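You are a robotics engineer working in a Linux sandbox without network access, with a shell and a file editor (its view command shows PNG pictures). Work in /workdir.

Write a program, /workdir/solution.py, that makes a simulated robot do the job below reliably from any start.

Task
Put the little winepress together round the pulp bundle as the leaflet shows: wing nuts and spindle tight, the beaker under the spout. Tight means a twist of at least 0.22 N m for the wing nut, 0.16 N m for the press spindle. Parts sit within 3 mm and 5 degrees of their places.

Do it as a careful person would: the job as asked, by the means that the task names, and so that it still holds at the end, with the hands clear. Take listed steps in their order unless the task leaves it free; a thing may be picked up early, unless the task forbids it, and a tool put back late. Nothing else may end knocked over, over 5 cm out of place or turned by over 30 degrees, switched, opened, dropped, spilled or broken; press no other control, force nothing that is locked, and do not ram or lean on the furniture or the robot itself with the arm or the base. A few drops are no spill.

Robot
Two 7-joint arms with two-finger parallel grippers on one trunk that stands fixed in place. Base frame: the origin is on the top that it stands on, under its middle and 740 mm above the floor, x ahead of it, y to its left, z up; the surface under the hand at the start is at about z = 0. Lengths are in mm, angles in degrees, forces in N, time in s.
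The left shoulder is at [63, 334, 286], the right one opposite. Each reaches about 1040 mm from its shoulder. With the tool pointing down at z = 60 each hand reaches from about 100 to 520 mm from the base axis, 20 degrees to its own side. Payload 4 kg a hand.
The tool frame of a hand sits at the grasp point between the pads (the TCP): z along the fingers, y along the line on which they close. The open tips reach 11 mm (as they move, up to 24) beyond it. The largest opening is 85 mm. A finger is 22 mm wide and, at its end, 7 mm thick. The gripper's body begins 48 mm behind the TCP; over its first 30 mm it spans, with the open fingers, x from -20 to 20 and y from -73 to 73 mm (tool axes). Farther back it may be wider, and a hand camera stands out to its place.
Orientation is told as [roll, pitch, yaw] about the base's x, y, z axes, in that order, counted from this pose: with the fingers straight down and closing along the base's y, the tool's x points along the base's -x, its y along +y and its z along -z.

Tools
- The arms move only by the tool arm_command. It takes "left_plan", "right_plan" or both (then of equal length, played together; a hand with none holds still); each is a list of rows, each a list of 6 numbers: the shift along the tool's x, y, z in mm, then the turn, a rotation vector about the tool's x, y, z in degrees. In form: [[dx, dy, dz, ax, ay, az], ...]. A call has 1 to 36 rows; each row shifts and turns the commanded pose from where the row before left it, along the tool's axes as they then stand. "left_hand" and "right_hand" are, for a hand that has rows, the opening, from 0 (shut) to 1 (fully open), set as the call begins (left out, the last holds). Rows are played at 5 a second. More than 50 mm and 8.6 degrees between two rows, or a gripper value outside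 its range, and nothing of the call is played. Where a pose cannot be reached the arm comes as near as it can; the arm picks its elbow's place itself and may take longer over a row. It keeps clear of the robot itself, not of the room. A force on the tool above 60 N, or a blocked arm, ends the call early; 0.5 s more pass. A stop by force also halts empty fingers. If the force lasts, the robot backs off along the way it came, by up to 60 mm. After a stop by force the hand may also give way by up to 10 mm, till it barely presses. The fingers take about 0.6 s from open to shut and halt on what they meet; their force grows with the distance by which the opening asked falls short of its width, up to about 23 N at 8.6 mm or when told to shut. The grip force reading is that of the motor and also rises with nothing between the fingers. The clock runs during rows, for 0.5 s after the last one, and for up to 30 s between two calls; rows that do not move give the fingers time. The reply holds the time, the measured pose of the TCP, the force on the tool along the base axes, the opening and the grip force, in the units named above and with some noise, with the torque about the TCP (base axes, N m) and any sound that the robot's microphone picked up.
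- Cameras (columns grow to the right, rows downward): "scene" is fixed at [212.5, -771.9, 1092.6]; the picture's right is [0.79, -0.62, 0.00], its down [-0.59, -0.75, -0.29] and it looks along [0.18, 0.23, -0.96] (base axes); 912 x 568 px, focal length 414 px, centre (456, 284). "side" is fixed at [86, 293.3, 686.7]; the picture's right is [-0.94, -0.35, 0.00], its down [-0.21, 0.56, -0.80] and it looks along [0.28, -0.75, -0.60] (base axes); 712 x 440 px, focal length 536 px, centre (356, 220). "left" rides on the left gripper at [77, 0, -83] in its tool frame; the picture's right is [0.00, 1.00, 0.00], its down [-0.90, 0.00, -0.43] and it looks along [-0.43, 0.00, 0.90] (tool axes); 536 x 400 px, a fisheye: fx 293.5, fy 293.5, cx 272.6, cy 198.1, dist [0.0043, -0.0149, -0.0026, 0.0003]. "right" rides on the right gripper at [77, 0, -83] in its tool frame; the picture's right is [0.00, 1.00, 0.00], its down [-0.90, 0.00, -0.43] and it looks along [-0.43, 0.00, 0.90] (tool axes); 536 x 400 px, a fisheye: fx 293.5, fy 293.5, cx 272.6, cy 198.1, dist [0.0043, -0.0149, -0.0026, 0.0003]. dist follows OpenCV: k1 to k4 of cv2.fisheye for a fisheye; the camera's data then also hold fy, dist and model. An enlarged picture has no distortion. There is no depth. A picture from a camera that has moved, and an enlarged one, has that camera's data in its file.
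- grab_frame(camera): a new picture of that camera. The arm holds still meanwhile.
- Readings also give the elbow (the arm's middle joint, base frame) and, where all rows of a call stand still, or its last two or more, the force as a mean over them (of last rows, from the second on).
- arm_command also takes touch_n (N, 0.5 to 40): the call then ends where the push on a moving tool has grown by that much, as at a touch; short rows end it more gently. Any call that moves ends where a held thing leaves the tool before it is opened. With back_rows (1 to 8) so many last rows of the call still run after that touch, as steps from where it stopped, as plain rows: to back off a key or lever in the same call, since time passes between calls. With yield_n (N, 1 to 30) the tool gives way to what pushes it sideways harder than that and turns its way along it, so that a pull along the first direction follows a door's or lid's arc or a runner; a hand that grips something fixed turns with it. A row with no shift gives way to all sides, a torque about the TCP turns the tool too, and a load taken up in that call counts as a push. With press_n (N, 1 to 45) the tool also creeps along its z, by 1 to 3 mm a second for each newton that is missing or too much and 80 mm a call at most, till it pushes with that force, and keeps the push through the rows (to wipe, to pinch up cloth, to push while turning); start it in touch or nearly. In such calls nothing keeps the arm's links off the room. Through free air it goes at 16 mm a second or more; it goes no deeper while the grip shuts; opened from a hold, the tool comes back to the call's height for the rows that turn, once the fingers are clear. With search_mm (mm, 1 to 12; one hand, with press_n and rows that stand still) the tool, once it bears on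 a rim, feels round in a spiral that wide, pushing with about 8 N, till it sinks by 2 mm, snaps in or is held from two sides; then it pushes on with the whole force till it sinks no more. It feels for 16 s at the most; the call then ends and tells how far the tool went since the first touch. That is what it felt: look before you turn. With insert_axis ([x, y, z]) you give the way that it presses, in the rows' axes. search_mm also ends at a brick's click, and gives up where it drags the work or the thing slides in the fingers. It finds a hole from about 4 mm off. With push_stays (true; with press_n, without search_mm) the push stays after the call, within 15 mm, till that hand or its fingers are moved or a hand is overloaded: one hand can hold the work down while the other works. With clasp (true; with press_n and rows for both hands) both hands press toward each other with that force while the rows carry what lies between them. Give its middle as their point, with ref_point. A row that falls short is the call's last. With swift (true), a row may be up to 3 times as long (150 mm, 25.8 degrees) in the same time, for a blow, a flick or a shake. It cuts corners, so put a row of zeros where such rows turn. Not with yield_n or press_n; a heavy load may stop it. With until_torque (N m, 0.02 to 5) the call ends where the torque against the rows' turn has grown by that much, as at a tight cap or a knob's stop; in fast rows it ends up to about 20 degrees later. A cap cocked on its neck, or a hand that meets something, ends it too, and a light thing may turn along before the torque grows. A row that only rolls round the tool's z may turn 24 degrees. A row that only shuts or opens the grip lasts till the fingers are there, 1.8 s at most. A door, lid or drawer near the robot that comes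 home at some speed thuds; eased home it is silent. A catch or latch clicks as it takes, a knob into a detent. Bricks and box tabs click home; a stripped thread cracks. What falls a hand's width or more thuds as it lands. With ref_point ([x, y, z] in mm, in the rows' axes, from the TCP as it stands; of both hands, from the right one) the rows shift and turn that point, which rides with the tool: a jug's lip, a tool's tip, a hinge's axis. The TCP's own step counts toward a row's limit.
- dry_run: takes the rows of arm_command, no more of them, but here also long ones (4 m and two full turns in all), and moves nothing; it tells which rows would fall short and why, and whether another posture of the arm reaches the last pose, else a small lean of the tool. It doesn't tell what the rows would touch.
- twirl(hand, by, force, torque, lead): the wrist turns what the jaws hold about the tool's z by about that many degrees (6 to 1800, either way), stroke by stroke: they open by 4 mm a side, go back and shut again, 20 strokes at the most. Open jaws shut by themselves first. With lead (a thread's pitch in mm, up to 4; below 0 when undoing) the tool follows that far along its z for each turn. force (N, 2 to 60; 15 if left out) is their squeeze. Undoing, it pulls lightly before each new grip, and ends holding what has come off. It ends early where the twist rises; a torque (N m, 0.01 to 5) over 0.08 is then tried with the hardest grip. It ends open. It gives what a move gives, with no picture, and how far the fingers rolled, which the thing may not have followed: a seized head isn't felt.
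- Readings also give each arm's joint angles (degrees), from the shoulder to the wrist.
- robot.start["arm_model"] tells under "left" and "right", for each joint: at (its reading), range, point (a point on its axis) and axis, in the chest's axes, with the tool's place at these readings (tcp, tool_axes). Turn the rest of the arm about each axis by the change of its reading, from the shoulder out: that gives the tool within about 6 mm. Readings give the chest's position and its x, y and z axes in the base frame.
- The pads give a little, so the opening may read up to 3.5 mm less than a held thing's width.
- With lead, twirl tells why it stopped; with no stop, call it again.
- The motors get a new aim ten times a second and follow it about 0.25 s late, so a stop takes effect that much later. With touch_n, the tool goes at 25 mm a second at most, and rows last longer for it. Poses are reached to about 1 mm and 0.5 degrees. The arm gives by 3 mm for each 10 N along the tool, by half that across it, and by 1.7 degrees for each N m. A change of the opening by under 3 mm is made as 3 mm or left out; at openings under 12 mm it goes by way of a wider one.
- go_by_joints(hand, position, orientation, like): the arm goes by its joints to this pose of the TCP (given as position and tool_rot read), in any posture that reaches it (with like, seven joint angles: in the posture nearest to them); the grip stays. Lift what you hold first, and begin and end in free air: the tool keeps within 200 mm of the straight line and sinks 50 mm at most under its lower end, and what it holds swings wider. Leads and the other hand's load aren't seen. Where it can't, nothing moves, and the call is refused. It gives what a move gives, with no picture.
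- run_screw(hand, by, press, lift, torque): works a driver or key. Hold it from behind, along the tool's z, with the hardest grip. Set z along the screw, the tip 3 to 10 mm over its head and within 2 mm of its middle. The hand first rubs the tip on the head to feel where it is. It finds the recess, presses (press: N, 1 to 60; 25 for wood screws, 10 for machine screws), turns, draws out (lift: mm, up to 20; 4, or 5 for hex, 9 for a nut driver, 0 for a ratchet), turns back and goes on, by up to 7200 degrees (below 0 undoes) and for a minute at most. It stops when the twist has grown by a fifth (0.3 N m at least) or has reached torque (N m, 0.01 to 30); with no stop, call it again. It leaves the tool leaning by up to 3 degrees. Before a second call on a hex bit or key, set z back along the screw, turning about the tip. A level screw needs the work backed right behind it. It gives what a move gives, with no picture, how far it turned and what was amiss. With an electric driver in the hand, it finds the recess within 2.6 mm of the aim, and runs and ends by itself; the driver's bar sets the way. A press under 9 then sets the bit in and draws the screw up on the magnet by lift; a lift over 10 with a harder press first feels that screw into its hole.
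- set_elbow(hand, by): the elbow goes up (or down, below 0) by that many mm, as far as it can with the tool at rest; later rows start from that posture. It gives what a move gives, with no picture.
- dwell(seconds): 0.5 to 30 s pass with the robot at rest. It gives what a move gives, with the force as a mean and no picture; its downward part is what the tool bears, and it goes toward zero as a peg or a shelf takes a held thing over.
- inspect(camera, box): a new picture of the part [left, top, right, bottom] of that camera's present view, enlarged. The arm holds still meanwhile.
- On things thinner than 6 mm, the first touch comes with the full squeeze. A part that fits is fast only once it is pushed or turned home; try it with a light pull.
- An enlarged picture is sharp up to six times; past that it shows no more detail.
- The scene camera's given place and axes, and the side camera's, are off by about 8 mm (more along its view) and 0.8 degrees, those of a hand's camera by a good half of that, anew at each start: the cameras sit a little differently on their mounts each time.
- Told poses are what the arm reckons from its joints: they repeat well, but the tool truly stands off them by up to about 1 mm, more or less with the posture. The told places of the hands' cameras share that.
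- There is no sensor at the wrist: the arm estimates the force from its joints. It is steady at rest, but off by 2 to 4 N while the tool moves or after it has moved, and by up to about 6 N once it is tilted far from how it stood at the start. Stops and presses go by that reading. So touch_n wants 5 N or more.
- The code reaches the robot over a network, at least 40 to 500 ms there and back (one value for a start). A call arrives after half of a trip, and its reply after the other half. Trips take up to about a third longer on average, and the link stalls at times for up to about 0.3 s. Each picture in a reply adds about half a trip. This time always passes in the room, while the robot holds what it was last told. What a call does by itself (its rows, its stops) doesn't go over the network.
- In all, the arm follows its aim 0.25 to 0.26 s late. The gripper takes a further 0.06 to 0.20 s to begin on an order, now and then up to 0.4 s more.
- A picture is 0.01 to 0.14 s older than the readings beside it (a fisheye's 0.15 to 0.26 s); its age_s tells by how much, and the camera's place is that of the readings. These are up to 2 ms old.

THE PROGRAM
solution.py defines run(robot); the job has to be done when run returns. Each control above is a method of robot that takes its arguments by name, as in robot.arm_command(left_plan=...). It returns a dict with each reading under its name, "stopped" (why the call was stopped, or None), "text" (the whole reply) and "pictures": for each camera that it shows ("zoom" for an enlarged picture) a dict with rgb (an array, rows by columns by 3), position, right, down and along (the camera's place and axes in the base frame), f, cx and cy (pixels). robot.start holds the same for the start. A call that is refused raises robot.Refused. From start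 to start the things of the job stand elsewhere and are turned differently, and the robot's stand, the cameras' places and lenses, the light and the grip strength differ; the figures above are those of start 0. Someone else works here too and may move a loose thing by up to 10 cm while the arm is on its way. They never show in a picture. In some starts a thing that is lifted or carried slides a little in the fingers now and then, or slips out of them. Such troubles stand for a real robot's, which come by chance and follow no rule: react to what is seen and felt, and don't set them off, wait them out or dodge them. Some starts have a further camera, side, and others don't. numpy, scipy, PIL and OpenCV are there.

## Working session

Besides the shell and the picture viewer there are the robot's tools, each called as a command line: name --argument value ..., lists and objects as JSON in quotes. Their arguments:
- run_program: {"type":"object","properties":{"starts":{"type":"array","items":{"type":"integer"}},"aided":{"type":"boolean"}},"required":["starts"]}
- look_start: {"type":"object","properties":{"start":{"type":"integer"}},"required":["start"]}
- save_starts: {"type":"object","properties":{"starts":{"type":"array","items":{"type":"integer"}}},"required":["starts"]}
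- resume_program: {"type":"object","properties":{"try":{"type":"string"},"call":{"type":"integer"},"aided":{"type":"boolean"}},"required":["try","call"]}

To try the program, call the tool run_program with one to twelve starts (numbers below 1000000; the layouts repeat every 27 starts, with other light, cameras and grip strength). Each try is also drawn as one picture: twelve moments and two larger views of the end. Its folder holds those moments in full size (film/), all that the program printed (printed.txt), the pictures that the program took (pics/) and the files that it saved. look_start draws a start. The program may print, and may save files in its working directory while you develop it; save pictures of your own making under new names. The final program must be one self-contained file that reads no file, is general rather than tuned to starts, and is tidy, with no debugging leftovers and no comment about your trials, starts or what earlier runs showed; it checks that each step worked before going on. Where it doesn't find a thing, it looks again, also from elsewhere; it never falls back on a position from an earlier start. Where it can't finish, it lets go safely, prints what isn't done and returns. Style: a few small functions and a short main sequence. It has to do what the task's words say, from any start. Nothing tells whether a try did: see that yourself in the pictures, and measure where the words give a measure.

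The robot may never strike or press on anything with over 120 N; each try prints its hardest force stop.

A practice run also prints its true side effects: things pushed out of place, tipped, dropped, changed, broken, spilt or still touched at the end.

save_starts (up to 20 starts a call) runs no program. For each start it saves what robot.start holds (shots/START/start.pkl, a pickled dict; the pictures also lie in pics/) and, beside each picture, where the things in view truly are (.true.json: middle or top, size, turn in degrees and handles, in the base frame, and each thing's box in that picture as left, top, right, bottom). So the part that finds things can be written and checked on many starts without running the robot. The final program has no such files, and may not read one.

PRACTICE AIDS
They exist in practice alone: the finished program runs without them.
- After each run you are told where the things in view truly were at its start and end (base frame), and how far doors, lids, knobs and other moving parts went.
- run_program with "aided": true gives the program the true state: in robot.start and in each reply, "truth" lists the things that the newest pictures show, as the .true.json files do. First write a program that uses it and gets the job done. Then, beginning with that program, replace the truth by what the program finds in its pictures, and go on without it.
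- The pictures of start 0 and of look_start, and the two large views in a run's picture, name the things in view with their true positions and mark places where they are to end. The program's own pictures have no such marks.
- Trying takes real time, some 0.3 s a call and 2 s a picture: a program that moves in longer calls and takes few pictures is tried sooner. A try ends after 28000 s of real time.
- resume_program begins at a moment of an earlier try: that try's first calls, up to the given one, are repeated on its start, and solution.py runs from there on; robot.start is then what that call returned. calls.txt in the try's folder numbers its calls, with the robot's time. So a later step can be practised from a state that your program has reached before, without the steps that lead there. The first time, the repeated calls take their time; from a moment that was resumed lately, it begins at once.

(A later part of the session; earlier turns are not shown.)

run_program --starts '[157,133,134,135,136,139,141,143,145,146,149,150]'

```text
start 157: the program ran to its end; ended at 1325 s after 632 calls; force stops 0; side effects: none; picture: runs/044_start157/film.png
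truly, at the start (base frame, mm): winepress base middle [307.0, -520.0, 101.0], turned -92.0 degrees; oak stave middle [149.0, -178.0, 52.0], turned -94.0 degrees; oak stave middle [146.0, -230.0, 52.0], turned -94.0 degrees; oak stave middle [143.0, -282.0, 52.0], turned -94.0 degrees; oak stave middle [197.0, -181.0, 52.0], turned -94.0 degrees; oak stave middle [194.0, -233.0, 52.0], turned -94.0 degrees; oak stave middle [191.0, -285.0, 52.0], turned -94.0 degrees; oak stave middle [245.0, -184.0, 52.0], turned -94.0 degrees; oak stave middle [242.0, -236.0, 52.0], turned -94.0 degrees; oak stave middle [238.0, -288.0, 52.0], turned -94.0 degrees; tied pulp bundle middle [238.0, -748.0, 34.0], turned -77.0 degrees; steel hoop middle [393.0, -227.0, 10.0], turned -74.0 degrees; wooden follower middle [220.0, -910.0, 22.0], turned 52.0 degrees; crossbeam middle [463.0, -829.0, 9.0], turned -94.0 degrees; juice beaker middle [551.0, -634.0, 19.0], turned 18.0 degrees; wing nut middle [97.0, -645.0, 10.0], turned -2.0 degrees
truly, at the end (base frame, mm): winepress base middle [307.0, -520.0, 101.0], turned -92.0 degrees; oak stave middle [394.0, -524.0, 105.0], turned 88.0 degrees; oak stave middle [346.0, -462.0, 105.0], turned 168.0 degrees; oak stave middle [279.0, -498.0, 105.0], turned -112.0 degrees; oak stave middle [302.0, -571.0, 105.0], turned 147.0 degrees; oak stave middle [342.0, -580.0, 105.0], turned -172.0 degrees; oak stave middle [381.0, -484.0, 105.0], turned 128.0 degrees; oak stave middle [278.0, -539.0, 105.0], turned 108.0 degrees; oak stave middle [307.0, -468.0, 105.0], turned -152.0 degrees; oak stave middle [379.0, -561.0, 105.0], turned -132.0 degrees; tied pulp bundle middle [334.0, -521.0, 106.0], turned -155.0 degrees; steel hoop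 middle [335.0, -521.0, 146.0], turned -15.0 degrees; wooden follower middle [335.0, -520.0, 136.0], turned 75.0 degrees; crossbeam middle [334.0, -521.0, 181.0], turned -92.0 degrees; juice beaker middle [218.0, -516.0, 23.0], turned -32.0 degrees; wing nut middle [329.0, -646.0, 201.0], turned -73.0 degrees
The winepress is together.

start 133: the program ran to its end; ended at 1174 s after 602 calls; force stops 0; side effects: none; picture: runs/044_start133/film.png
truly, at the start (base frame, mm): winepress base middle [380.0, -326.0, 101.0], turned 0.0 degrees; oak stave middle [89.0, -63.0, 52.0], turned -80.0 degrees; oak stave middle [99.0, -114.0, 52.0], turned -80.0 degrees; oak stave middle [108.0, -165.0, 52.0], turned -80.0 degrees; oak stave middle [137.0, -54.0, 52.0], turned -80.0 degrees; oak stave middle [146.0, -105.0, 52.0], turned -80.0 degrees; oak stave middle [155.0, -156.0, 52.0], turned -80.0 degrees; oak stave middle [184.0, -45.0, 52.0], turned -80.0 degrees; oak stave middle [193.0, -97.0, 52.0], turned -80.0 degrees; oak stave middle [202.0, -148.0, 52.0], turned -80.0 degrees; tied pulp bundle middle [196.0, -543.0, 34.0], turned -120.0 degrees; steel hoop middle [364.0, -26.0, 10.0], turned -74.0 degrees; wooden follower middle [257.0, -712.0, 22.0], turned 98.0 degrees; crossbeam middle [438.0, -622.0, 9.0], turned -90.0 degrees; juice beaker middle [542.0, -541.0, 19.0], turned 159.0 degrees; wing nut middle [136.0, -429.0, 10.0], turned -8.0 degrees
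truly, at the end (base frame, mm): winepress base middle [379.0, -327.0, 101.0], turned 0.0 degrees; oak stave middle [328.0, -329.0, 105.0], turned 119.0 degrees; oak stave middle [342.0, -253.0, 105.0], turned -141.0 degrees; oak stave middle [358.0, -355.0, 105.0], turned 160.0 degrees; oak stave middle [321.0, -289.0, 105.0], turned -101.0 degrees; oak stave middle [418.0, -255.0, 105.0], turned 140.0 degrees; oak stave middle [380.0, -240.0, 105.0], turned 179.0 degrees; oak stave middle [438.0, -289.0, 105.0], turned -81.0 degrees; oak stave middle [431.0, -330.0, 105.0], turned 60.0 degrees; oak stave middle [400.0, -356.0, 105.0], turned -160.0 degrees; tied pulp bundle middle [379.0, -301.0, 106.0], turned -91.0 degrees; steel hoop middle [380.0, -300.0, 146.0], turned -177.0 degrees; wooden follower middle [379.0, -300.0, 136.0], turned 98.0 degrees; crossbeam middle [380.0, -299.0, 181.0], turned -1.0 degrees; juice beaker middle [378.0, -416.0, 23.0], turned 159.0 degrees; wing nut middle [505.0, -301.0, 201.0], turned -28.0 degrees
The winepress is together.

start 134: the program ran to its end; ended at 1471 s after 628 calls; force stops 0; side effects: none; picture: runs/044_start134/film.png
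truly, at the start (base frame, mm): winepress base middle [305.0, -86.0, 101.0], turned -1.0 degrees; oak stave middle [128.0, 205.0, 52.0], turned -79.0 degrees; oak stave middle [138.0, 154.0, 52.0], turned -79.0 degrees; oak stave middle [148.0, 103.0, 52.0], turned -79.0 degrees; oak stave middle [175.0, 214.0, 52.0], turned -79.0 degrees; oak stave middle [185.0, 163.0, 52.0], turned -79.0 degrees; oak stave middle [195.0, 112.0, 52.0], turned -79.0 degrees; oak stave middle [222.0, 223.0, 52.0], turned -79.0 degrees; oak stave middle [232.0, 172.0, 52.0], turned -79.0 degrees; oak stave middle [242.0, 121.0, 52.0], turned -79.0 degrees; tied pulp bundle middle [257.0, -313.0, 33.0], turned 98.0 degrees; steel hoop middle [407.0, 147.0, 10.0], turned -160.0 degrees; wooden follower middle [167.0, -510.0, 22.0], turned -66.0 degrees; crossbeam middle [635.0, -414.0, 9.0], turned -85.0 degrees; juice beaker middle [137.0, -255.0, 19.0], turned -20.0 degrees; wing nut middle [386.0, -299.0, 10.0], turned 103.0 degrees
truly, at the end (base frame, mm): winepress base middle [304.0, -86.0, 101.0], turned -1.0 degrees; oak stave middle [344.0, -14.0, 105.0], turned 139.0 degrees; oak stave middle [306.0, 0.0, 105.0], turned 179.0 degrees; oak stave middle [268.0, -13.0, 105.0], turned -141.0 degrees; oak stave middle [246.0, -48.0, 105.0], turned 80.0 degrees; oak stave middle [284.0, -115.0, 105.0], turned 159.0 degrees; oak stave middle [325.0, -116.0, 105.0], turned -161.0 degrees; oak stave middle [364.0, -49.0, 105.0], turned -81.0 degrees; oak stave middle [253.0, -88.0, 105.0], turned -61.0 degrees; oak stave middle [356.0, -90.0, 105.0], turned -121.0 degrees; tied pulp bundle middle [304.0, -60.0, 106.0], turned 112.0 degrees; steel hoop middle [306.0, -59.0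, 146.0], turned 156.0 degrees; wooden follower middle [305.0, -59.0, 136.0], turned 9.0 degrees; crossbeam middle [305.0, -60.0, 181.0], turned 179.0 degrees; juice beaker middle [303.0, -175.0, 23.0], turned -111.0 degrees; wing nut middle [430.0, -61.0, 201.0], turned -2.0 degrees
The winepress is together.

start 135: the program ran to its end; ended at 1288 s after 596 calls; force stops 0; side effects: none; picture: runs/044_start135/film.png
truly, at the start (base frame, mm): winepress base middle [409.0, -510.0, 101.0], turned -87.0 degrees; oak stave middle [201.0, -160.0, 52.0], turned -98.0 degrees; oak stave middle [194.0, -212.0, 52.0], turned -98.0 degrees; oak stave middle [188.0, -263.0, 52.0], turned -98.0 degrees; oak stave middle [249.0, -167.0, 52.0], turned -98.0 degrees; oak stave middle [242.0, -218.0, 52.0], turned -98.0 degrees; oak stave middle [235.0, -270.0, 52.0], turned -98.0 degrees; oak stave middle [297.0, -173.0, 52.0], turned -98.0 degrees; oak stave middle [290.0, -225.0, 52.0], turned -98.0 degrees; oak stave middle [283.0, -276.0, 52.0], turned -98.0 degrees; tied pulp bundle middle [165.0, -692.0, 33.0], turned 40.0 degrees; steel hoop middle [440.0, -134.0, 10.0], turned -72.0 degrees; wooden follower middle [246.0, -850.0, 22.0], turned -82.0 degrees; crossbeam middle [555.0, -824.0, 9.0], turned -169.0 degrees; juice beaker middle [159.0, -390.0, 19.0], turned -33.0 degrees; wing nut middle [245.0, -508.0, 10.0], turned -59.0 degrees
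truly, at the end (base frame, mm): winepress base middle [409.0, -510.0, 101.0], turned -87.0 degrees; oak stave middle [381.0, -532.0, 105.0], turned 112.0 degrees; oak stave middle [480.0, -469.0, 105.0], turned 133.0 degrees; oak stave middle [444.0, -450.0, 105.0], turned 173.0 degrees; oak stave middle [495.0, -507.0, 105.0], turned 92.0 degrees; oak stave middle [408.0, -562.0, 105.0], turned 152.0 degrees; oak stave middle [449.0, -567.0, 105.0], turned -168.0 degrees; oak stave middle [379.0, -491.0, 105.0], turned 72.0 degrees; oak stave middle [483.0, -545.0, 105.0], turned 53.0 degrees; oak stave middle [404.0, -459.0, 105.0], turned 32.0 degrees; tied pulp bundle middle [436.0, -509.0, 106.0], turned -33.0 degrees; steel hoop middle [437.0, -509.0, 146.0], turned 20.0 degrees; wooden follower middle [436.0, -508.0, 136.0], turned -95.0 degrees; crossbeam middle [435.0, -509.0, 181.0], turned 93.0 degrees; juice beaker middle [320.0, -514.0, 23.0], turned -151.0 degrees; wing nut middle [430.0, -384.0, 201.0], turned 141.0 degrees
The winepress is together.

start 136: the program ran to its end; ended at 1224 s after 607 calls; force stops 0; side effects: none; picture: runs/044_start136/film.png
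truly, at the start (base frame, mm): winepress base middle [377.0, -517.0, 101.0], turned -90.0 degrees; oak stave middle [227.0, -166.0, 52.0], turned -107.0 degrees; oak stave middle [213.0, -216.0, 52.0], turned -107.0 degrees; oak stave middle [198.0, -265.0, 52.0], turned -107.0 degrees; oak stave middle [273.0, -179.0, 52.0], turned -107.0 degrees; oak stave middle [259.0, -229.0, 52.0], turned -107.0 degrees; oak stave middle [244.0, -279.0, 52.0], turned -107.0 degrees; oak stave middle [319.0, -193.0, 52.0], turned -107.0 degrees; oak stave middle [305.0, -243.0, 52.0], turned -107.0 degrees; oak stave middle [290.0, -293.0, 52.0], turned -107.0 degrees; tied pulp bundle middle [344.0, -763.0, 34.0], turned -99.0 degrees; steel hoop middle [435.0, -245.0, 10.0], turned -90.0 degrees; wooden follower middle [80.0, -817.0, 22.0], turned -103.0 degrees; crossbeam middle [651.0, -713.0, 9.0], turned 141.0 degrees; juice beaker middle [133.0, -448.0, 19.0], turned -38.0 degrees; wing nut middle [192.0, -591.0, 10.0], turned -36.0 degrees
truly, at the end (base frame, mm): winepress base middle [377.0, -517.0, 101.0], turned -90.0 degrees; oak stave middle [374.0, -465.0, 105.0], turned -149.0 degrees; oak stave middle [375.0, -569.0, 105.0], turned 149.0 degrees; oak stave middle [414.0, -458.0, 105.0], turned 170.0 degrees; oak stave middle [450.0, -555.0, 105.0], turned 51.0 degrees; oak stave middle [349.0, -538.0, 105.0], turned 110.0 degrees; oak stave middle [450.0, -479.0, 105.0], turned 130.0 degrees; oak stave middle [415.0, -575.0, 105.0], turned -170.0 degrees; oak stave middle [348.0, -497.0, 105.0], turned -110.0 degrees; oak stave middle [464.0, -517.0, 105.0], turned 90.0 degrees; tied pulp bundle middle [405.0, -517.0, 106.0], turned 171.0 degrees;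 steel hoop middle [405.0, -517.0, 146.0], turned -149.0 degrees; wooden follower middle [406.0, -517.0, 136.0], turned -86.0 degrees; crossbeam middle [403.0, -518.0, 181.0], turned 90.0 degrees; juice beaker middle [288.0, -519.0, 23.0], turned -142.0 degrees; wing nut middle [405.0, -642.0, 201.0], turned 106.0 degrees
The winepress is together.

start 139: the program ran to its end; ended at 1187 s after 598 calls; force stops 0; side effects: none; picture: runs/044_start139/film.png
truly, at the start (base frame, mm): winepress base middle [354.0, -451.0, 101.0], turned -89.0 degrees; oak stave middle [156.0, -135.0, 52.0], turned -94.0 degrees; oak stave middle [152.0, -187.0, 52.0], turned -94.0 degrees; oak stave middle [148.0, -239.0, 52.0], turned -94.0 degrees; oak stave middle [204.0, -139.0, 52.0], turned -94.0 degrees; oak stave middle [200.0, -191.0, 52.0], turned -94.0 degrees; oak stave middle [196.0, -243.0, 52.0], turned -94.0 degrees; oak stave middle [252.0, -143.0, 52.0], turned -94.0 degrees; oak stave middle [248.0, -194.0, 52.0], turned -94.0 degrees; oak stave middle [244.0, -246.0, 52.0], turned -94.0 degrees; tied pulp bundle middle [87.0, -629.0, 28.0], turned 20.0 degrees; steel hoop middle [425.0, -165.0, 10.0], turned 28.0 degrees; wooden follower middle [242.0, -896.0, 22.0], turned 22.0 degrees; crossbeam middle [445.0, -775.0, 9.0], turned -90.0 degrees; juice beaker middle [174.0, -401.0, 19.0], turned 111.0 degrees; wing nut middle [352.0, -666.0, 10.0], turned -49.0 degrees
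truly, at the end (base frame, mm): winepress base middle [354.0, -451.0, 101.0], turned -89.0 degrees; oak stave middle [325.0, -471.0, 105.0], turned 111.0 degrees; oak stave middle [393.0, -509.0, 105.0], turned -169.0 degrees; oak stave middle [390.0, -391.0, 105.0], turned 171.0 degrees; oak stave middle [427.0, -488.0, 105.0], turned -129.0 degrees; oak stave middle [352.0, -502.0, 105.0], turned 151.0 degrees; oak stave middle [426.0, -411.0, 105.0], turned 131.0 degrees; oak stave middle [325.0, -431.0, 105.0], turned 71.0 degrees; oak stave middle [351.0, -399.0, 105.0], turned -149.0 degrees; oak stave middle [440.0, -449.0, 105.0], turned 91.0 degrees; tied pulp bundle middle [381.0, -450.0, 106.0], turned -24.0 degrees; steel hoop middle [382.0, -450.0, 146.0], turned 121.0 degrees; wooden follower middle [381.0, -451.0, 136.0], turned 8.0 degrees; crossbeam middle [381.0, -451.0, 181.0], turned -89.0 degrees; juice beaker middle [266.0, -451.0, 23.0], turned 40.0 degrees; wing nut middle [379.0, -325.0, 201.0], turned 151.0 degrees
The winepress is together.

start 141: the program ran to its end; ended at 1276 s after 646 calls; force stops 0; side effects: none; picture: runs/044_start141/film.png
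truly, at the start (base frame, mm): winepress base middle [344.0, -451.0, 101.0], turned -86.0 degrees; oak stave middle [172.0, -143.0, 52.0], turned -91.0 degrees; oak stave middle [170.0, -195.0, 52.0], turned -91.0 degrees; oak stave middle [169.0, -247.0, 52.0], turned -91.0 degrees; oak stave middle [220.0, -144.0, 52.0], turned -91.0 degrees; oak stave middle [218.0, -196.0, 52.0], turned -91.0 degrees; oak stave middle [217.0, -248.0, 52.0], turned -91.0 degrees; oak stave middle [268.0, -145.0, 52.0], turned -91.0 degrees; oak stave middle [266.0, -197.0, 52.0], turned -91.0 degrees; oak stave middle [265.0, -249.0, 52.0], turned -91.0 degrees; tied pulp bundle middle [24.0, -693.0, 28.0], turned -123.0 degrees; steel hoop middle [396.0, -171.0, 10.0], turned 78.0 degrees; wooden follower middle [196.0, -852.0, 22.0], turned 177.0 degrees; crossbeam middle [533.0, -661.0, 9.0], turned -92.0 degrees; juice beaker middle [68.0, -541.0, 19.0], turned 5.0 degrees; wing nut middle [400.0, -752.0, 10.0], turned 168.0 degrees
truly, at the end (base frame, mm): winepress base middle [342.0, -451.0, 101.0], turned -86.0 degrees; oak stave middle [315.0, -473.0, 105.0], turned 114.0 degrees; oak stave middle [412.0, -408.0, 105.0], turned 134.0 degrees; oak stave middle [376.0, -389.0, 105.0], turned 174.0 degrees; oak stave middle [428.0, -444.0, 105.0], turned 94.0 degrees; oak stave middle [343.0, -502.0, 105.0], turned 154.0 degrees; oak stave middle [384.0, -506.0, 105.0], turned -166.0 degrees; oak stave middle [312.0, -432.0, 105.0], turned 74.0 degrees; oak stave middle [418.0, -483.0, 105.0], turned 54.0 degrees; oak stave middle [336.0, -399.0, 105.0], turned -146.0 degrees; tied pulp bundle middle [369.0, -449.0, 106.0], turned 178.0 degrees; steel hoop middle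 [370.0, -449.0, 146.0], turned 113.0 degrees; wooden follower middle [370.0, -449.0, 136.0], turned 167.0 degrees; crossbeam middle [370.0, -449.0, 181.0], turned -86.0 degrees; juice beaker middle [253.0, -457.0, 23.0], turned -60.0 degrees; wing nut middle [378.0, -573.0, 201.0], turned 113.0 degrees
The winepress is together.

start 143: the program ran to its end; ended at 1277 s after 604 calls; force stops 0; side effects: none; picture: runs/044_start143/film.png
truly, at the start (base frame, mm): winepress base middle [317.0, -362.0, 101.0], turned 101.0 degrees; oak stave middle [159.0, -42.0, 52.0], turned -95.0 degrees; oak stave middle [155.0, -94.0, 52.0], turned -95.0 degrees; oak stave middle [150.0, -146.0, 52.0], turned -95.0 degrees; oak stave middle [207.0, -46.0, 52.0], turned -95.0 degrees; oak stave middle [203.0, -98.0, 52.0], turned -95.0 degrees; oak stave middle [198.0, -150.0, 52.0], turned -95.0 degrees; oak stave middle [255.0, -51.0, 52.0], turned -95.0 degrees; oak stave middle [250.0, -102.0, 52.0], turned -95.0 degrees; oak stave middle [246.0, -154.0, 52.0], turned -95.0 degrees; tied pulp bundle middle [77.0, -455.0, 28.0], turned 86.0 degrees; steel hoop middle [370.0, -85.0, 10.0], turned -89.0 degrees; wooden follower middle [155.0, -775.0, 22.0], turned -86.0 degrees; crossbeam middle [399.0, -686.0, 9.0], turned -89.0 degrees; juice beaker middle [92.0, -234.0, 19.0], turned 29.0 degrees; wing nut middle [572.0, -557.0, 10.0], turned 119.0 degrees
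truly, at the end (base frame, mm): winepress base middle [316.0, -362.0, 101.0], turned 101.0 degrees; oak stave middle [268.0, -311.0, 105.0], turned -159.0 degrees; oak stave middle [341.0, -336.0, 105.0], turned 121.0 degrees; oak stave middle [309.0, -311.0, 105.0], turned 161.0 degrees; oak stave middle [291.0, -427.0, 105.0], turned -180.0 degrees; oak stave middle [349.0, -377.0, 105.0], turned 81.0 degrees; oak stave middle [252.0, -413.0, 105.0], turned 141.0 degrees; oak stave middle [238.0, -338.0, 105.0], turned -120.0 degrees; oak stave middle [232.0, -379.0, 105.0], turned 101.0 degrees; oak stave middle [328.0, -413.0, 105.0], turned -139.0 degrees; tied pulp bundle middle [288.0, -366.0, 106.0], turned 157.0 degrees; steel hoop middle [289.0, -367.0, 146.0], turned -138.0 degrees; wooden follower middle [289.0, -367.0, 136.0], turned -105.0 degrees; crossbeam middle [291.0, -368.0, 181.0], turned -79.0 degrees; juice beaker middle [404.0, -344.0, 23.0], turned 39.0 degrees; wing nut middle [266.0, -244.0, 201.0], turned -180.0 degrees
The winepress is together.

start 145: the program ran to its end; ended at 1204 s after 594 calls; force stops 0; side effects: none; picture: runs/044_start145/film.png
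truly, at the start (base frame, mm): winepress base middle [313.0, -460.0, 101.0], turned -90.0 degrees; oak stave middle [124.0, -129.0, 52.0], turned -90.0 degrees; oak stave middle [124.0, -181.0, 52.0], turned -90.0 degrees; oak stave middle [124.0, -233.0, 52.0], turned -90.0 degrees; oak stave middle [172.0, -129.0, 52.0], turned -90.0 degrees; oak stave middle [172.0, -181.0, 52.0], turned -90.0 degrees; oak stave middle [172.0, -233.0, 52.0], turned -90.0 degrees; oak stave middle [220.0, -129.0, 52.0], turned -90.0 degrees; oak stave middle [220.0, -181.0, 52.0], turned -90.0 degrees; oak stave middle [220.0, -233.0, 52.0], turned -90.0 degrees; tied pulp bundle middle [254.0, -736.0, 33.0], turned -86.0 degrees; steel hoop middle [372.0, -197.0, 10.0], turned -57.0 degrees; wooden follower middle [13.0, -789.0, 22.0], turned 8.0 degrees; crossbeam middle [523.0, -698.0, 9.0], turned -90.0 degrees; juice beaker middle [145.0, -432.0, 19.0], turned -75.0 degrees; wing nut middle [107.0, -568.0, 10.0], turned -45.0 degrees
truly, at the end (base frame, mm): winepress base middle [313.0, -460.0, 101.0], turned -90.0 degrees; oak stave middle [284.0, -480.0, 105.0], turned 110.0 degrees; oak stave middle [350.0, -519.0, 105.0], turned -170.0 degrees; oak stave middle [350.0, -401.0, 105.0], turned 170.0 degrees; oak stave middle [284.0, -439.0, 105.0], turned 70.0 degrees; oak stave middle [310.0, -511.0, 105.0], turned 149.0 degrees; oak stave middle [385.0, -422.0, 105.0], turned 130.0 degrees; oak stave middle [385.0, -498.0, 105.0], turned -130.0 degrees; oak stave middle [310.0, -408.0, 105.0], turned -150.0 degrees; oak stave middle [399.0, -460.0, 105.0], turned 90.0 degrees; tied pulp bundle middle [339.0, -460.0, 106.0], turned -161.0 degrees; steel hoop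 middle [340.0, -460.0, 146.0], turned -117.0 degrees; wooden follower middle [340.0, -460.0, 136.0], turned -7.0 degrees; crossbeam middle [339.0, -461.0, 181.0], turned -90.0 degrees; juice beaker middle [223.0, -462.0, 23.0], turned -126.0 degrees; wing nut middle [340.0, -585.0, 201.0], turned 92.0 degrees
The winepress is together.

start 146: the program ran to its end; ended at 1221 s after 602 calls; force stops 0; side effects: none; picture: runs/044_start146/film.png
truly, at the start (base frame, mm): winepress base middle [296.0, -442.0, 101.0], turned -93.0 degrees; oak stave middle [169.0, -112.0, 52.0], turned -96.0 degrees; oak stave middle [164.0, -164.0, 52.0], turned -96.0 degrees; oak stave middle [159.0, -216.0, 52.0], turned -96.0 degrees; oak stave middle [217.0, -117.0, 52.0], turned -96.0 degrees; oak stave middle [212.0, -169.0, 52.0], turned -96.0 degrees; oak stave middle [207.0, -220.0, 52.0], turned -96.0 degrees; oak stave middle [265.0, -122.0, 52.0], turned -96.0 degrees; oak stave middle [259.0, -173.0, 52.0], turned -96.0 degrees; oak stave middle [254.0, -225.0, 52.0], turned -96.0 degrees; tied pulp bundle middle [271.0, -736.0, 34.0], turned -80.0 degrees; steel hoop middle [389.0, -197.0, 10.0], turned -94.0 degrees; wooden follower middle [586.0, -654.0, 22.0], turned 18.0 degrees; crossbeam middle [388.0, -769.0, 9.0], turned -88.0 degrees; juice beaker middle [135.0, -743.0, 19.0], turned -130.0 degrees; wing nut middle [236.0, -891.0, 10.0], turned -97.0 degrees
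truly, at the end (base frame, mm): winepress base middle [295.0, -442.0, 101.0], turned -93.0 degrees; oak stave middle [381.0, -446.0, 105.0], turned 88.0 degrees; oak stave middle [295.0, -390.0, 105.0], turned -152.0 degrees; oak stave middle [335.0, -385.0, 105.0], turned 167.0 degrees; oak stave middle [267.0, -420.0, 105.0], turned 68.0 degrees; oak stave middle [265.0, -461.0, 105.0], turned 108.0 degrees; oak stave middle [290.0, -493.0, 105.0], turned 147.0 degrees; oak stave middle [329.0, -502.0, 105.0], turned -173.0 degrees; oak stave middle [366.0, -483.0, 105.0], turned 48.0 degrees; oak stave middle [369.0, -407.0, 105.0], turned 127.0 degrees; tied pulp bundle middle [322.0, -443.0, 106.0], turned -154.0 degrees; steel hoop middle [323.0, -443.0, 146.0], turned -139.0 degrees; wooden follower middle [322.0, -444.0, 136.0], turned 31.0 degrees; crossbeam middle [323.0, -444.0, 181.0], turned -93.0 degrees; juice beaker middle [207.0, -438.0, 23.0], turned -168.0 degrees; wing nut middle [328.0, -318.0, 201.0], turned -26.0 degrees
The winepress is together.

start 149: the program ran to its end; ended at 1544 s after 683 calls; force stops 0; side effects: none; picture: runs/044_start149/film.png
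truly, at the start (base frame, mm): winepress base middle [225.0, -90.0, 101.0], turned -170.0 degrees; oak stave middle [188.0, 248.0, 52.0], turned -97.0 degrees; oak stave middle [182.0, 196.0, 52.0], turned -97.0 degrees; oak stave middle [175.0, 145.0, 52.0], turned -97.0 degrees; oak stave middle [236.0, 242.0, 52.0], turned -97.0 degrees; oak stave middle [229.0, 190.0, 52.0], turned -97.0 degrees; oak stave middle [223.0, 139.0, 52.0], turned -97.0 degrees; oak stave middle [283.0, 236.0, 52.0], turned -97.0 degrees; oak stave middle [277.0, 185.0, 52.0], turned -97.0 degrees; oak stave middle [271.0, 133.0, 52.0], turned -97.0 degrees; tied pulp bundle middle [306.0, -355.0, 34.0], turned -94.0 degrees; steel hoop middle [423.0, 239.0, 10.0], turned 70.0 degrees; wooden follower middle [265.0, -515.0, 22.0], turned -85.0 degrees; crossbeam middle [607.0, -299.0, 9.0], turned 0.0 degrees; juice beaker middle [127.0, -503.0, 19.0], turned 58.0 degrees; wing nut middle [484.0, -64.0, 10.0], turned -4.0 degrees
truly, at the end (base frame, mm): winepress base middle [225.0, -90.0, 101.0], turned -170.0 degrees; oak stave middle [199.0, -169.0, 105.0], turned 150.0 degrees; oak stave middle [239.0, -176.0, 105.0], turned -170.0 degrees; oak stave middle [173.0, -96.0, 105.0], turned -110.0 degrees; oak stave middle [289.0, -118.0, 105.0], turned -91.0 degrees; oak stave middle [240.0, -59.0, 105.0], turned 170.0 degrees; oak stave middle [275.0, -156.0, 105.0], turned -130.0 degrees; oak stave middle [173.0, -137.0, 105.0], turned -71.0 degrees; oak stave middle [275.0, -79.0, 105.0], turned -50.0 degrees; oak stave middle [200.0, -65.0, 105.0], turned -151.0 degrees; tied pulp bundle middle [229.0, -117.0, 106.0], turned -85.0 degrees; steel hoop middle [229.0,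 -117.0, 146.0], turned 33.0 degrees; wooden follower middle [231.0, -117.0, 136.0], turned -61.0 degrees; crossbeam middle [228.0, -118.0, 181.0], turned 10.0 degrees; juice beaker middle [209.0, -3.0, 23.0], turned -168.0 degrees; wing nut middle [106.0, -138.0, 201.0], turned -21.0 degrees
The winepress is together.

start 150: the program ran to its end; ended at 1272 s after 623 calls; force stops 0; side effects: none; picture: runs/044_start150/film.png
truly, at the start (base frame, mm): winepress base middle [385.0, -522.0, 101.0], turned -89.0 degrees; oak stave middle [223.0, -169.0, 52.0], turned -102.0 degrees; oak stave middle [212.0, -220.0, 52.0], turned -102.0 degrees; oak stave middle [202.0, -271.0, 52.0], turned -102.0 degrees; oak stave middle [270.0, -179.0, 52.0], turned -102.0 degrees; oak stave middle [259.0, -230.0, 52.0], turned -102.0 degrees; oak stave middle [249.0, -281.0, 52.0], turned -102.0 degrees; oak stave middle [317.0, -189.0, 52.0], turned -102.0 degrees; oak stave middle [306.0, -240.0, 52.0], turned -102.0 degrees; oak stave middle [296.0, -291.0, 52.0], turned -102.0 degrees; tied pulp bundle middle [330.0, -746.0, 32.0], turned -63.0 degrees; steel hoop middle [454.0, -256.0, 10.0], turned 14.0 degrees; wooden follower middle [226.0, -910.0, 22.0], turned 61.0 degrees; crossbeam middle [436.0, -840.0, 9.0], turned -87.0 degrees; juice beaker middle [169.0, -425.0, 19.0], turned -151.0 degrees; wing nut middle [525.0, -752.0, 10.0], turned -41.0 degrees
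truly, at the end (base frame, mm): winepress base middle [385.0, -522.0, 101.0], turned -89.0 degrees; oak stave middle [357.0, -543.0, 105.0], turned 111.0 degrees; oak stave middle [458.0, -483.0, 105.0], turned 131.0 degrees; oak stave middle [422.0, -463.0, 105.0], turned 171.0 degrees; oak stave middle [472.0, -522.0, 105.0], turned 91.0 degrees; oak stave middle [383.0, -574.0, 105.0], turned 151.0 degrees; oak stave middle [424.0, -581.0, 105.0], turned -169.0 degrees; oak stave middle [459.0, -560.0, 105.0], turned 51.0 degrees; oak stave middle [356.0, -503.0, 105.0], turned -109.0 degrees; oak stave middle [382.0, -471.0, 105.0], turned 31.0 degrees; tied pulp bundle middle [413.0, -524.0, 106.0], turned -137.0 degrees; steel hoop middle [413.0, -522.0, 146.0], turned -75.0 degrees; wooden follower middle [412.0, -522.0, 136.0], turned 91.0 degrees; crossbeam middle [412.0, -523.0, 181.0], turned -89.0 degrees; juice beaker middle [298.0, -523.0, 23.0], turned 89.0 degrees; wing nut middle [411.0, -397.0, 201.0], turned 141.0 degrees
The winepress is together.
```

```bash
cd /workdir && cp -r src src_044 && ls && python3 an.py 044 2>&1 | tail -60
```

```text
__pycache__
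all_truth.txt
an.py
build.py
cases.pkl
cases.py
dv.py
e1.py
e10.py
e11.py
e12.py
e13.py
e14.py
e15.py
e16.py
e17.py
e18.py
e19.py
e2.py
e20.py
e3.py
e4.py
e5.py
e6.py
e7.py
e8.py
e9.py
ed.py
fit001.jpg
fit002.jpg
fit003.jpg
fit004.jpg
fit005.jpg
fit006.jpg
fit007.jpg
fit008.jpg
fit009.jpg
fit010.jpg
fit011.jpg
fit012.jpg
fit013.jpg
fit014.jpg
fit015.jpg
fit016.jpg
fit017.jpg
fit018.jpg
fit019.jpg
fit020.jpg
fit021.jpg
fit022.jpg
fit023.jpg
fit024.jpg
fit025.jpg
fit026.jpg
fit027.jpg
fit028.jpg
fit029.jpg
fit030.jpg
fit031.jpg
fit032.jpg
fit033.jpg
fit034.jpg
fit035.jpg
fit036.jpg
fit037.jpg
fit038.jpg
fit039.jpg
fit040.jpg
fit041.jpg
fit042.jpg
fit043.jpg
fit044.jpg
fit045.jpg
fit046.jpg
fit047.jpg
fit048.jpg
fit049.jpg
fit050.jpg
fit051.jpg
fit052.jpg
fit053.jpg
fit054.jpg
fitlab.py
fits.py
g1.py
g2.py
g3.py
g4.py
geo.py
hp.py
ld.py
lg.sh
lib0.py
lib1.py
mk.py
mont.py
my
o1.txt
o2.txt
pb.py
pics
runs
samples.py
seg.sh
shots
slips.py
solution.py
src
src_026
src_030
src_033
src_034
src_035
src_036
src_042
src_043
src_044
st.py
start0
t1.py
t10.py
t11.py
t12.py
t13.py
t14.py
t15.py
t16.py
t17.py
t18.py
t19.py
t2.py
t20.py
t21.py
t22.py
t23.py
t24.py
t25.py
t26.py
t27.py
t28.py
t29.py
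t3.py
t30.py
t31.py
t32.py
t33.py
t34.py
t35.py
t36.py
t37.py
t38.py
t39.py
t4.py
t40.py
t41.py
t42.py
t43.py
t5.py
t6.py
t7.py
t8.py
t9.py
tb.py
tc.py
tcol.py
td.py
te.py
tf.py
th.py
th2.py
th3.py
tj.py
tk.py
tp.py
ts.py
tsp.py
tsp2.py
tt.py
tv.py
x1.py
x2.py
x3.py
x4.py
x5.py
x6.py
x7.py
x_drop.py
x_feel.py
x_nudge.py
xd.py
  nut0@601: stop L0.48 L0.49 H0.49 H0.43 put-0.9 L0.48 L0.5 L0.51 H0.52 H0.48 put4.5 FEEL(it sank and bears agai) put0.2 L0.47 off [0.9 0.9 -0. ] -0.4 1.4
  nut1@667: stop L0.5 L0.5 H0.49 H0.5 put-0.6 L0.52 L0.51 L0.51 H0.51 H0.5 put3.5 FEEL(it sank and bears agai) put-1.1 L0.45 off [-1.3 0.2 0. ] -0.1 0.6
  spindle0@1002: L0.37 L0.39 H0.37 H0.4 P0.34[0.1, 2.4, 0.8] put1.0 L0.41 off [-0.4 -0.4 -0. ] -0.2 2.7
  tightspindle0@1150: L0.32 str12 pr0.8 L0.48 P0.46[0.4, -4.0, -0.9] off [-0.3 -1.3 0. ] 1.3 1.3
  beaker0@1183: L0.49 L0.5 H0.39 H0.47 P0.35[-2.4, 0.8, -0.1] put0.3 L0.51 off [0.9 0.5 0. ] 0.5 0.9
044_start141 
  bundle0@104: L0.32 L0.32 H0.29 H0.26 put0.2 L0.27 off [-0.3 0.2 0. ] 0.7 1.3
  hoop0@458: L0.59 L0.59 H0.55 H0.55 [1.3 0.6 -1.0 9.3 -0.3 1.3] H0.52 put-6.4 L0.54 off [0.2 0. 0. ] 0.3 0.3
  beam0@533: L0.7 L0.7 H0.68 H0.64 put29.9 FEEL(it sank and bears agai) FEEL(it sank and bears agai) put-0.1 L0.62 off [0.3 0.9 0. ] -0.8 0.6
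  nut0@602: stop L0.51 L0.51 H0.52 H0.5 put-1.1 L0.48 L0.55 L0.54 H0.51 H0.49 put1.3 FEEL(it sank and bears agai) L0.46 off [-0.6 0.9 -0. ] -0.1 0.7
  nut1@668: stop L0.44 L0.5 H0.46 H0.48 put-1.7 L0.54 L0.52 L0.52 H0.5 H0.46 put3.7 FEEL(it sank and bears agai) put-1.9 L0.49 off [1.6 1.3 0. ] -1.7 0.4
  beaker0@1272: L0.47 L0.48 {left the tool; the commanded pose is now the measu} SEARCH found[66 -541 0 0 0 0] <the beaker has slipped out@1223> L0.48 L0.48 H0.38 H0.41 put0.6 L0.53 off [-0.6 1.6 0. ] 1.2 0.7 NUDGE L0.41 off [-0.8 2.8 0.1] 0.6 2.2 L0.42 off [-1. -0.1 0.1] 0.7 2.5 L0.43 off [0.2 0.2 0.1] 0.4 2.4 L0.53 off [-0.6 0.4 0. ] 1.4 0.9
044_start143 
  bundle0@109: L0.23 L0.24 H0.26 H0.29 put-0.9 L0.27 off [-0.7 0.9 0. ] 0.7 0.2
  stave0@178: L0.53 L0.53 H0.61 H0.56 put17.9 FEEL() put-2.2 H0.56 put0.1 L0.48 off [0.5 -0.2 0. ] 0.5 0.5
  hoop0@506: L0.47 L0.47 H0.45 H0.48 put-6.7 L0.48 off [-0.6 1.1 0. ] -0.4 0.3
  spindle0@1032: L0.26 L0.3 H0.31 H0.37 P0.4[0.5, -2.4, -0.0] put-0.9 L0.38 off [0. -1.8 0.2] 0.7 1.3
  beaker0@1268: L0.34 L0.4 H0.24 <the beaker is not held as it should be@1204> H0.28 put1.3 L0.39 L0.39 H0.31 H0.38 put0.3 L0.46 off [-2.1 -0.7 0. ] 0.3 0.4 NUDGE L0.41 off [-2.2 -1.5 0.2] 0.7 1.9 L0.41 off [0.1 0.6 0.2] 0.8 2.1 L0.48 off [-0.2 1.7 0. ] 0.0 0.4
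044_start145 
  bundle0@102: L0.3 L0.32 H0.28 H0.26 put-0.6 L0.28 off [-0.7 0.4 0. ] 0.2 0.9
  stave8@432: L0.5 L0.5 H0.47 H0.55 P0.38[2.1, -2.7, -0.1] put0.9 L0.49 off [-0.9 -0.3 0. ] 0.6 0.2
  hoop0@463: L0.53 L0.53 H0.49 H0.5 put-6.7 L0.55 off [-0.6 0.7 0. ] 0.0 0.3
  beam0@536: L0.68 L0.68 H0.68 H0.61 put27.4 FEEL(it sank and bears agai) put-1.1 L0.62 off [-0.8 -0.1 0. ] -1.0 0.6
  nut0@607: stop L0.49 L0.48 H0.48 H0.52 put-1.0 L0.53 L0.52 L0.53 H0.52 H0.48 put3.9 FEEL(it sank and bears agai) put-0.8 L0.47 off [1.2 1.2 0. ] -1.0 0.3
  nut1@675: stop L0.46 L0.45 H0.43 H0.42 put-1.8 L0.48 L0.52 L0.55 H0.5 H0.51 put3.1 FEEL(it sank and bears agai) put-1.1 L0.46 off [-0.6 0.3 0. ] -0.2 1.3
  beaker0@1200: L0.39 L0.46 H0.33 H0.39 put1.2 L0.51 off [0.6 2.5 0. ] 0.4 0.5 NUDGE L0.37 off [1.6 5.3 0.6] 2.0 2.7 L0.39 off [-0.1 -0.5 0.6] 1.9 3.1 L0.5 off [-0.6 -2. 0. ] 0.1 0.3
044_start146 
  bundle0@120: L0.29 L0.29 H0.24 H0.27 [3.8 -0.0 0.2 -1.3 -10.3 -0.3] H0.29 put4.0 L0.25 off [-4.8 1.4 0. ] 0.7 0.8 NUDGE L0.21 off [-4.3 1.6 0. ] -0.1 0.9 L0.24 off [-0.7 -0.2 0. ] -0.0 1.4 L0.25 off [-0.6 -0.1 0. ] 0.7 1.6
  hoop0@481: L0.59 L0.59 H0.56 [-3.8 -0.3 0.3 -0.1 0.1 -1.5] H0.51 put-5.5 L0.59 off [1.3 0.2 -0. ] 0.4 0.1
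  beam0@550: L0.67 L0.68 H0.68 H0.6 put29.9 FEEL(it sank and bears agai) put-0.2 L0.61 off [0.8 0. 0. ] -0.6 0.6
  nut0@622: stop L0.47 L0.47 H0.51 H0.55 put-1.0 L0.55 L0.55 L0.56 H0.48 H0.5 put3.0 FEEL(it sank and bears agai) put-5.9 L0.47 off [-0.9 1. 0. ] 0.6 0.9
  nut1@689: stop L0.46 L0.46 H0.45 H0.41 put-0.4 L0.46 L0.51 L0.49 H0.53 H0.46 put3.7 FEEL(it sank and bears agai) put-3.3 L0.47 off [1.6 -0. 0. ] -1.7 0.8
044_start149 
  bundle0@144: L0.31 L0.31 H0.26 H0.28 put0.1 L0.32 off [0.6 -2.8 0. ] 0.9 1.0 NUDGE L0.28 off [2.1 -3.9 0. ] 1.3 0.7 L0.28 off [1.5 -0.2 0. ] 0.4 0.4 L0.28 off [-0.7 0.3 0. ] 1.2 0.7 L0.32 off [-0.4 -0.1 0. ] 1.4 0.3
  stave5@356: L0.53 L0.56 H0.5 H0.61 P0.35[-1.7, -2.8, -0.2] put-0.8 L0.5 off [0.7 -0.4 0. ] 2.3 0.6
  stave6@394: L0.51 L0.54 H0.57 H0.57 P0.41[2.3, 4.1, -0.5] put1.4 L0.48 off [-0.1 0.1 0. ] 0.3 0.6
  stave7@434: L0.51 L0.55 H0.49 H0.46 P0.38[-1.7, -2.4, -0.1] put2.3 L0.44 off [0.7 -0.9 0. ] 1.1 1.7
  hoop0@509: L0.59 L0.59 H0.52 H0.52 put-5.6 L0.6 off [-0.4 -0.4 0. ] 0.2 0.1
  follower0@564: L0.61 L0.61 H0.49 H0.51 put-0.1 L0.49 off [1.1 -1.6 -0. ] 0.2 0.1 NUDGE L0.49 off [1.7 -3.6 0. ] 0.7 0.6 L0.5 off [0.9 0.3 0. ] 0.2 0.6 L0.51 off [0.9 0.3 0. ] 0.2 0.2
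  beam0@607: L0.72 L0.73 H0.7 H0.59 put29.6 FEEL(it sank and bears agai) put-0.3 L0.57 off [-2. -0.2 0. ] 0.3 0.5
  nut0@705: stop L0.55 L0.54 H0.52 H0.58 put1.5 L0.55 L0.54 L0.54 H0.51 H0.46 put4.0 FEEL() H0.46 put-0.4 L0.51 off [-0.5 0.1 0. ] -0.3 1.3
  spindle0@1316: stop <the spindle cannot be gripped where it lies@1149> stop L0.12 <the spindle cannot be gripped where it lies@1197> stop L0.14 <the spindle cannot be gripped where it lies@1236> stop L0.35 L0.33 L0.43 H0.36 H0.45 put-0.8 L0.48 L0.34 L0.36 H0.36 H0.42 P0.42[5.2, 0.4, -0.7] put0.5 L0.44 off [-1.7 0.8 0.3] 0.9 1.3
  tightspindle0@1479: L0.46 str12 pr0.8 L0.57 P0.45[-4.4, 1.8, 0.8] off [-0.8 -0.5 0. ] 0.4 1.6
  beaker0@1538: L0.52 L0.52 H0.47 H0.46 [0.9 0.1 -6.1 0.1 -4.0 0.4] put1.0 L0.51 off [2. -2.3 0. ] 1.7 0.9 NUDGE L0.49 off [3.6 -2.6 0. ] 1.1 1.0 L0.5 off [-0.4 -0.1 0. ] 1.2 1.0 L0.54 off [1.9 -0.1 0. ] 1.4 0.9
044_start150 
  bundle0@105: L0.27 L0.26 H0.24 H0.22 put-0.7 L0.24 off [1. -1.4 0. ] -0.3 0.9
  hoop0@487: L0.55 L0.54 H0.54 H0.44 put0.0 L0.54 off [-1. -2.8 0. ] -0.1 0.2 NUDGE L0.47 off [-1.2 -3.2 0. ] 0.1 0.2 L0.46 off [0.6 -0.1 0. ] 0.1 0.3 L0.54 off [0.4 -0.1 0. ] -0.2 0.2
  follower0@560: L0.54 L0.54 <the fingers missed the follower@507> L0.04 L0.52 L0.53 H0.46 H0.45 put-0.2 L0.46 off [1.7 -1.9 0. ] -0.3 0.1 NUDGE L0.41 off [0.8 -2.6 -0. ] -0.6 0.0 L0.37 off [0.2 -0.1 0. ] -0.5 0.2 L0.45 off [0. -0.1 0. ] -0.4 0.1
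  nut0@669: stop L0.41 L0.4 H0.44 H0.49 put-0.2 L0.49 L0.46 L0.48 H0.48 H0.45 put4.7 FEEL(it sank and bears agai) put-0.2 L0.46 off [-0.4 0.4 0. ] -0.5 1.0
  nut1@746: stop L0.41 L0.43 H0.43 H0.43 put-1.5 L0.45 L0.45 L0.45 H0.47 H0.44 put3.5 FEEL(it sank and bears agai) put-1.3 L0.44 off [0.9 0.1 0. ] -1.3 0.5
  spindle0@1080: L0.32 L0.34 H0.39 H0.38 P0.36[3.3, -1.3, 0.3] put1.9 L0.42 off [-0. 0.7 0. ] 1.3 1.8
  tightspindle0@1234: L0.36 str12 pr0.45 L0.43 P0.44[-2.6, 1.2, -0.3] off [-1. -1.2 0. ] 1.2 1.0
044_start157 
  bundle0@112: L0.31 L0.3 H0.26 H0.24 put-1.5 L0.24 off [-0. -0.3 0. ] 1.0 1.9
  hoop0@496: L0.57 L0.58 H0.52 H0.5 put-7.0 L0.5 off [0.8 0.7 0. ] 0.1 0.2
  follower0@579: L0.04 SEARCH found[136 -932 0 0 0 0] L0.59 L0.59 H0.54 H0.52 put-0.6 L0.51 off [1. 0.2 0. ] -0.1 0.3
  beam0@618: L0.69 L0.68 H0.67 H0.62 put29.2 FEEL(it sank and bears agai) put-0.8 L0.61 off [0. -0.1 0. ] -0.5 0.5
  nut0@692: stop L0.49 L0.48 H0.48 H0.54 put-1.9 L0.55 L0.53 L0.52 H0.52 H0.51 put2.5 FEEL(it sank and bears agai) put-2.1 L0.43 off [-0.5 -0.5 0. ] -0.9 0.4
  tightnut1@1073: L0.5 str11 pr0.02 str12 pr0.43 L0.44 P0.43[-0.2, 2.7, -0.2] off [0.3 -0.4 0. ] -1.0 1.0
  beaker0@1321: L0.47 L0.48 H0.38 H0.45 P0.38[-3.1, 0.8, 0.2] put0.3 L0.52 off [1.9 -0.7 0. ] 0.3 0.8 NUDGE L0.41 off [3.5 2.4 0. ] 0.5 1.9 L0.41 off [-0.2 -0.2 0. ] 0.3 1.9 L0.52 off [0. -0.7 0. ] 0.5 0.9
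```

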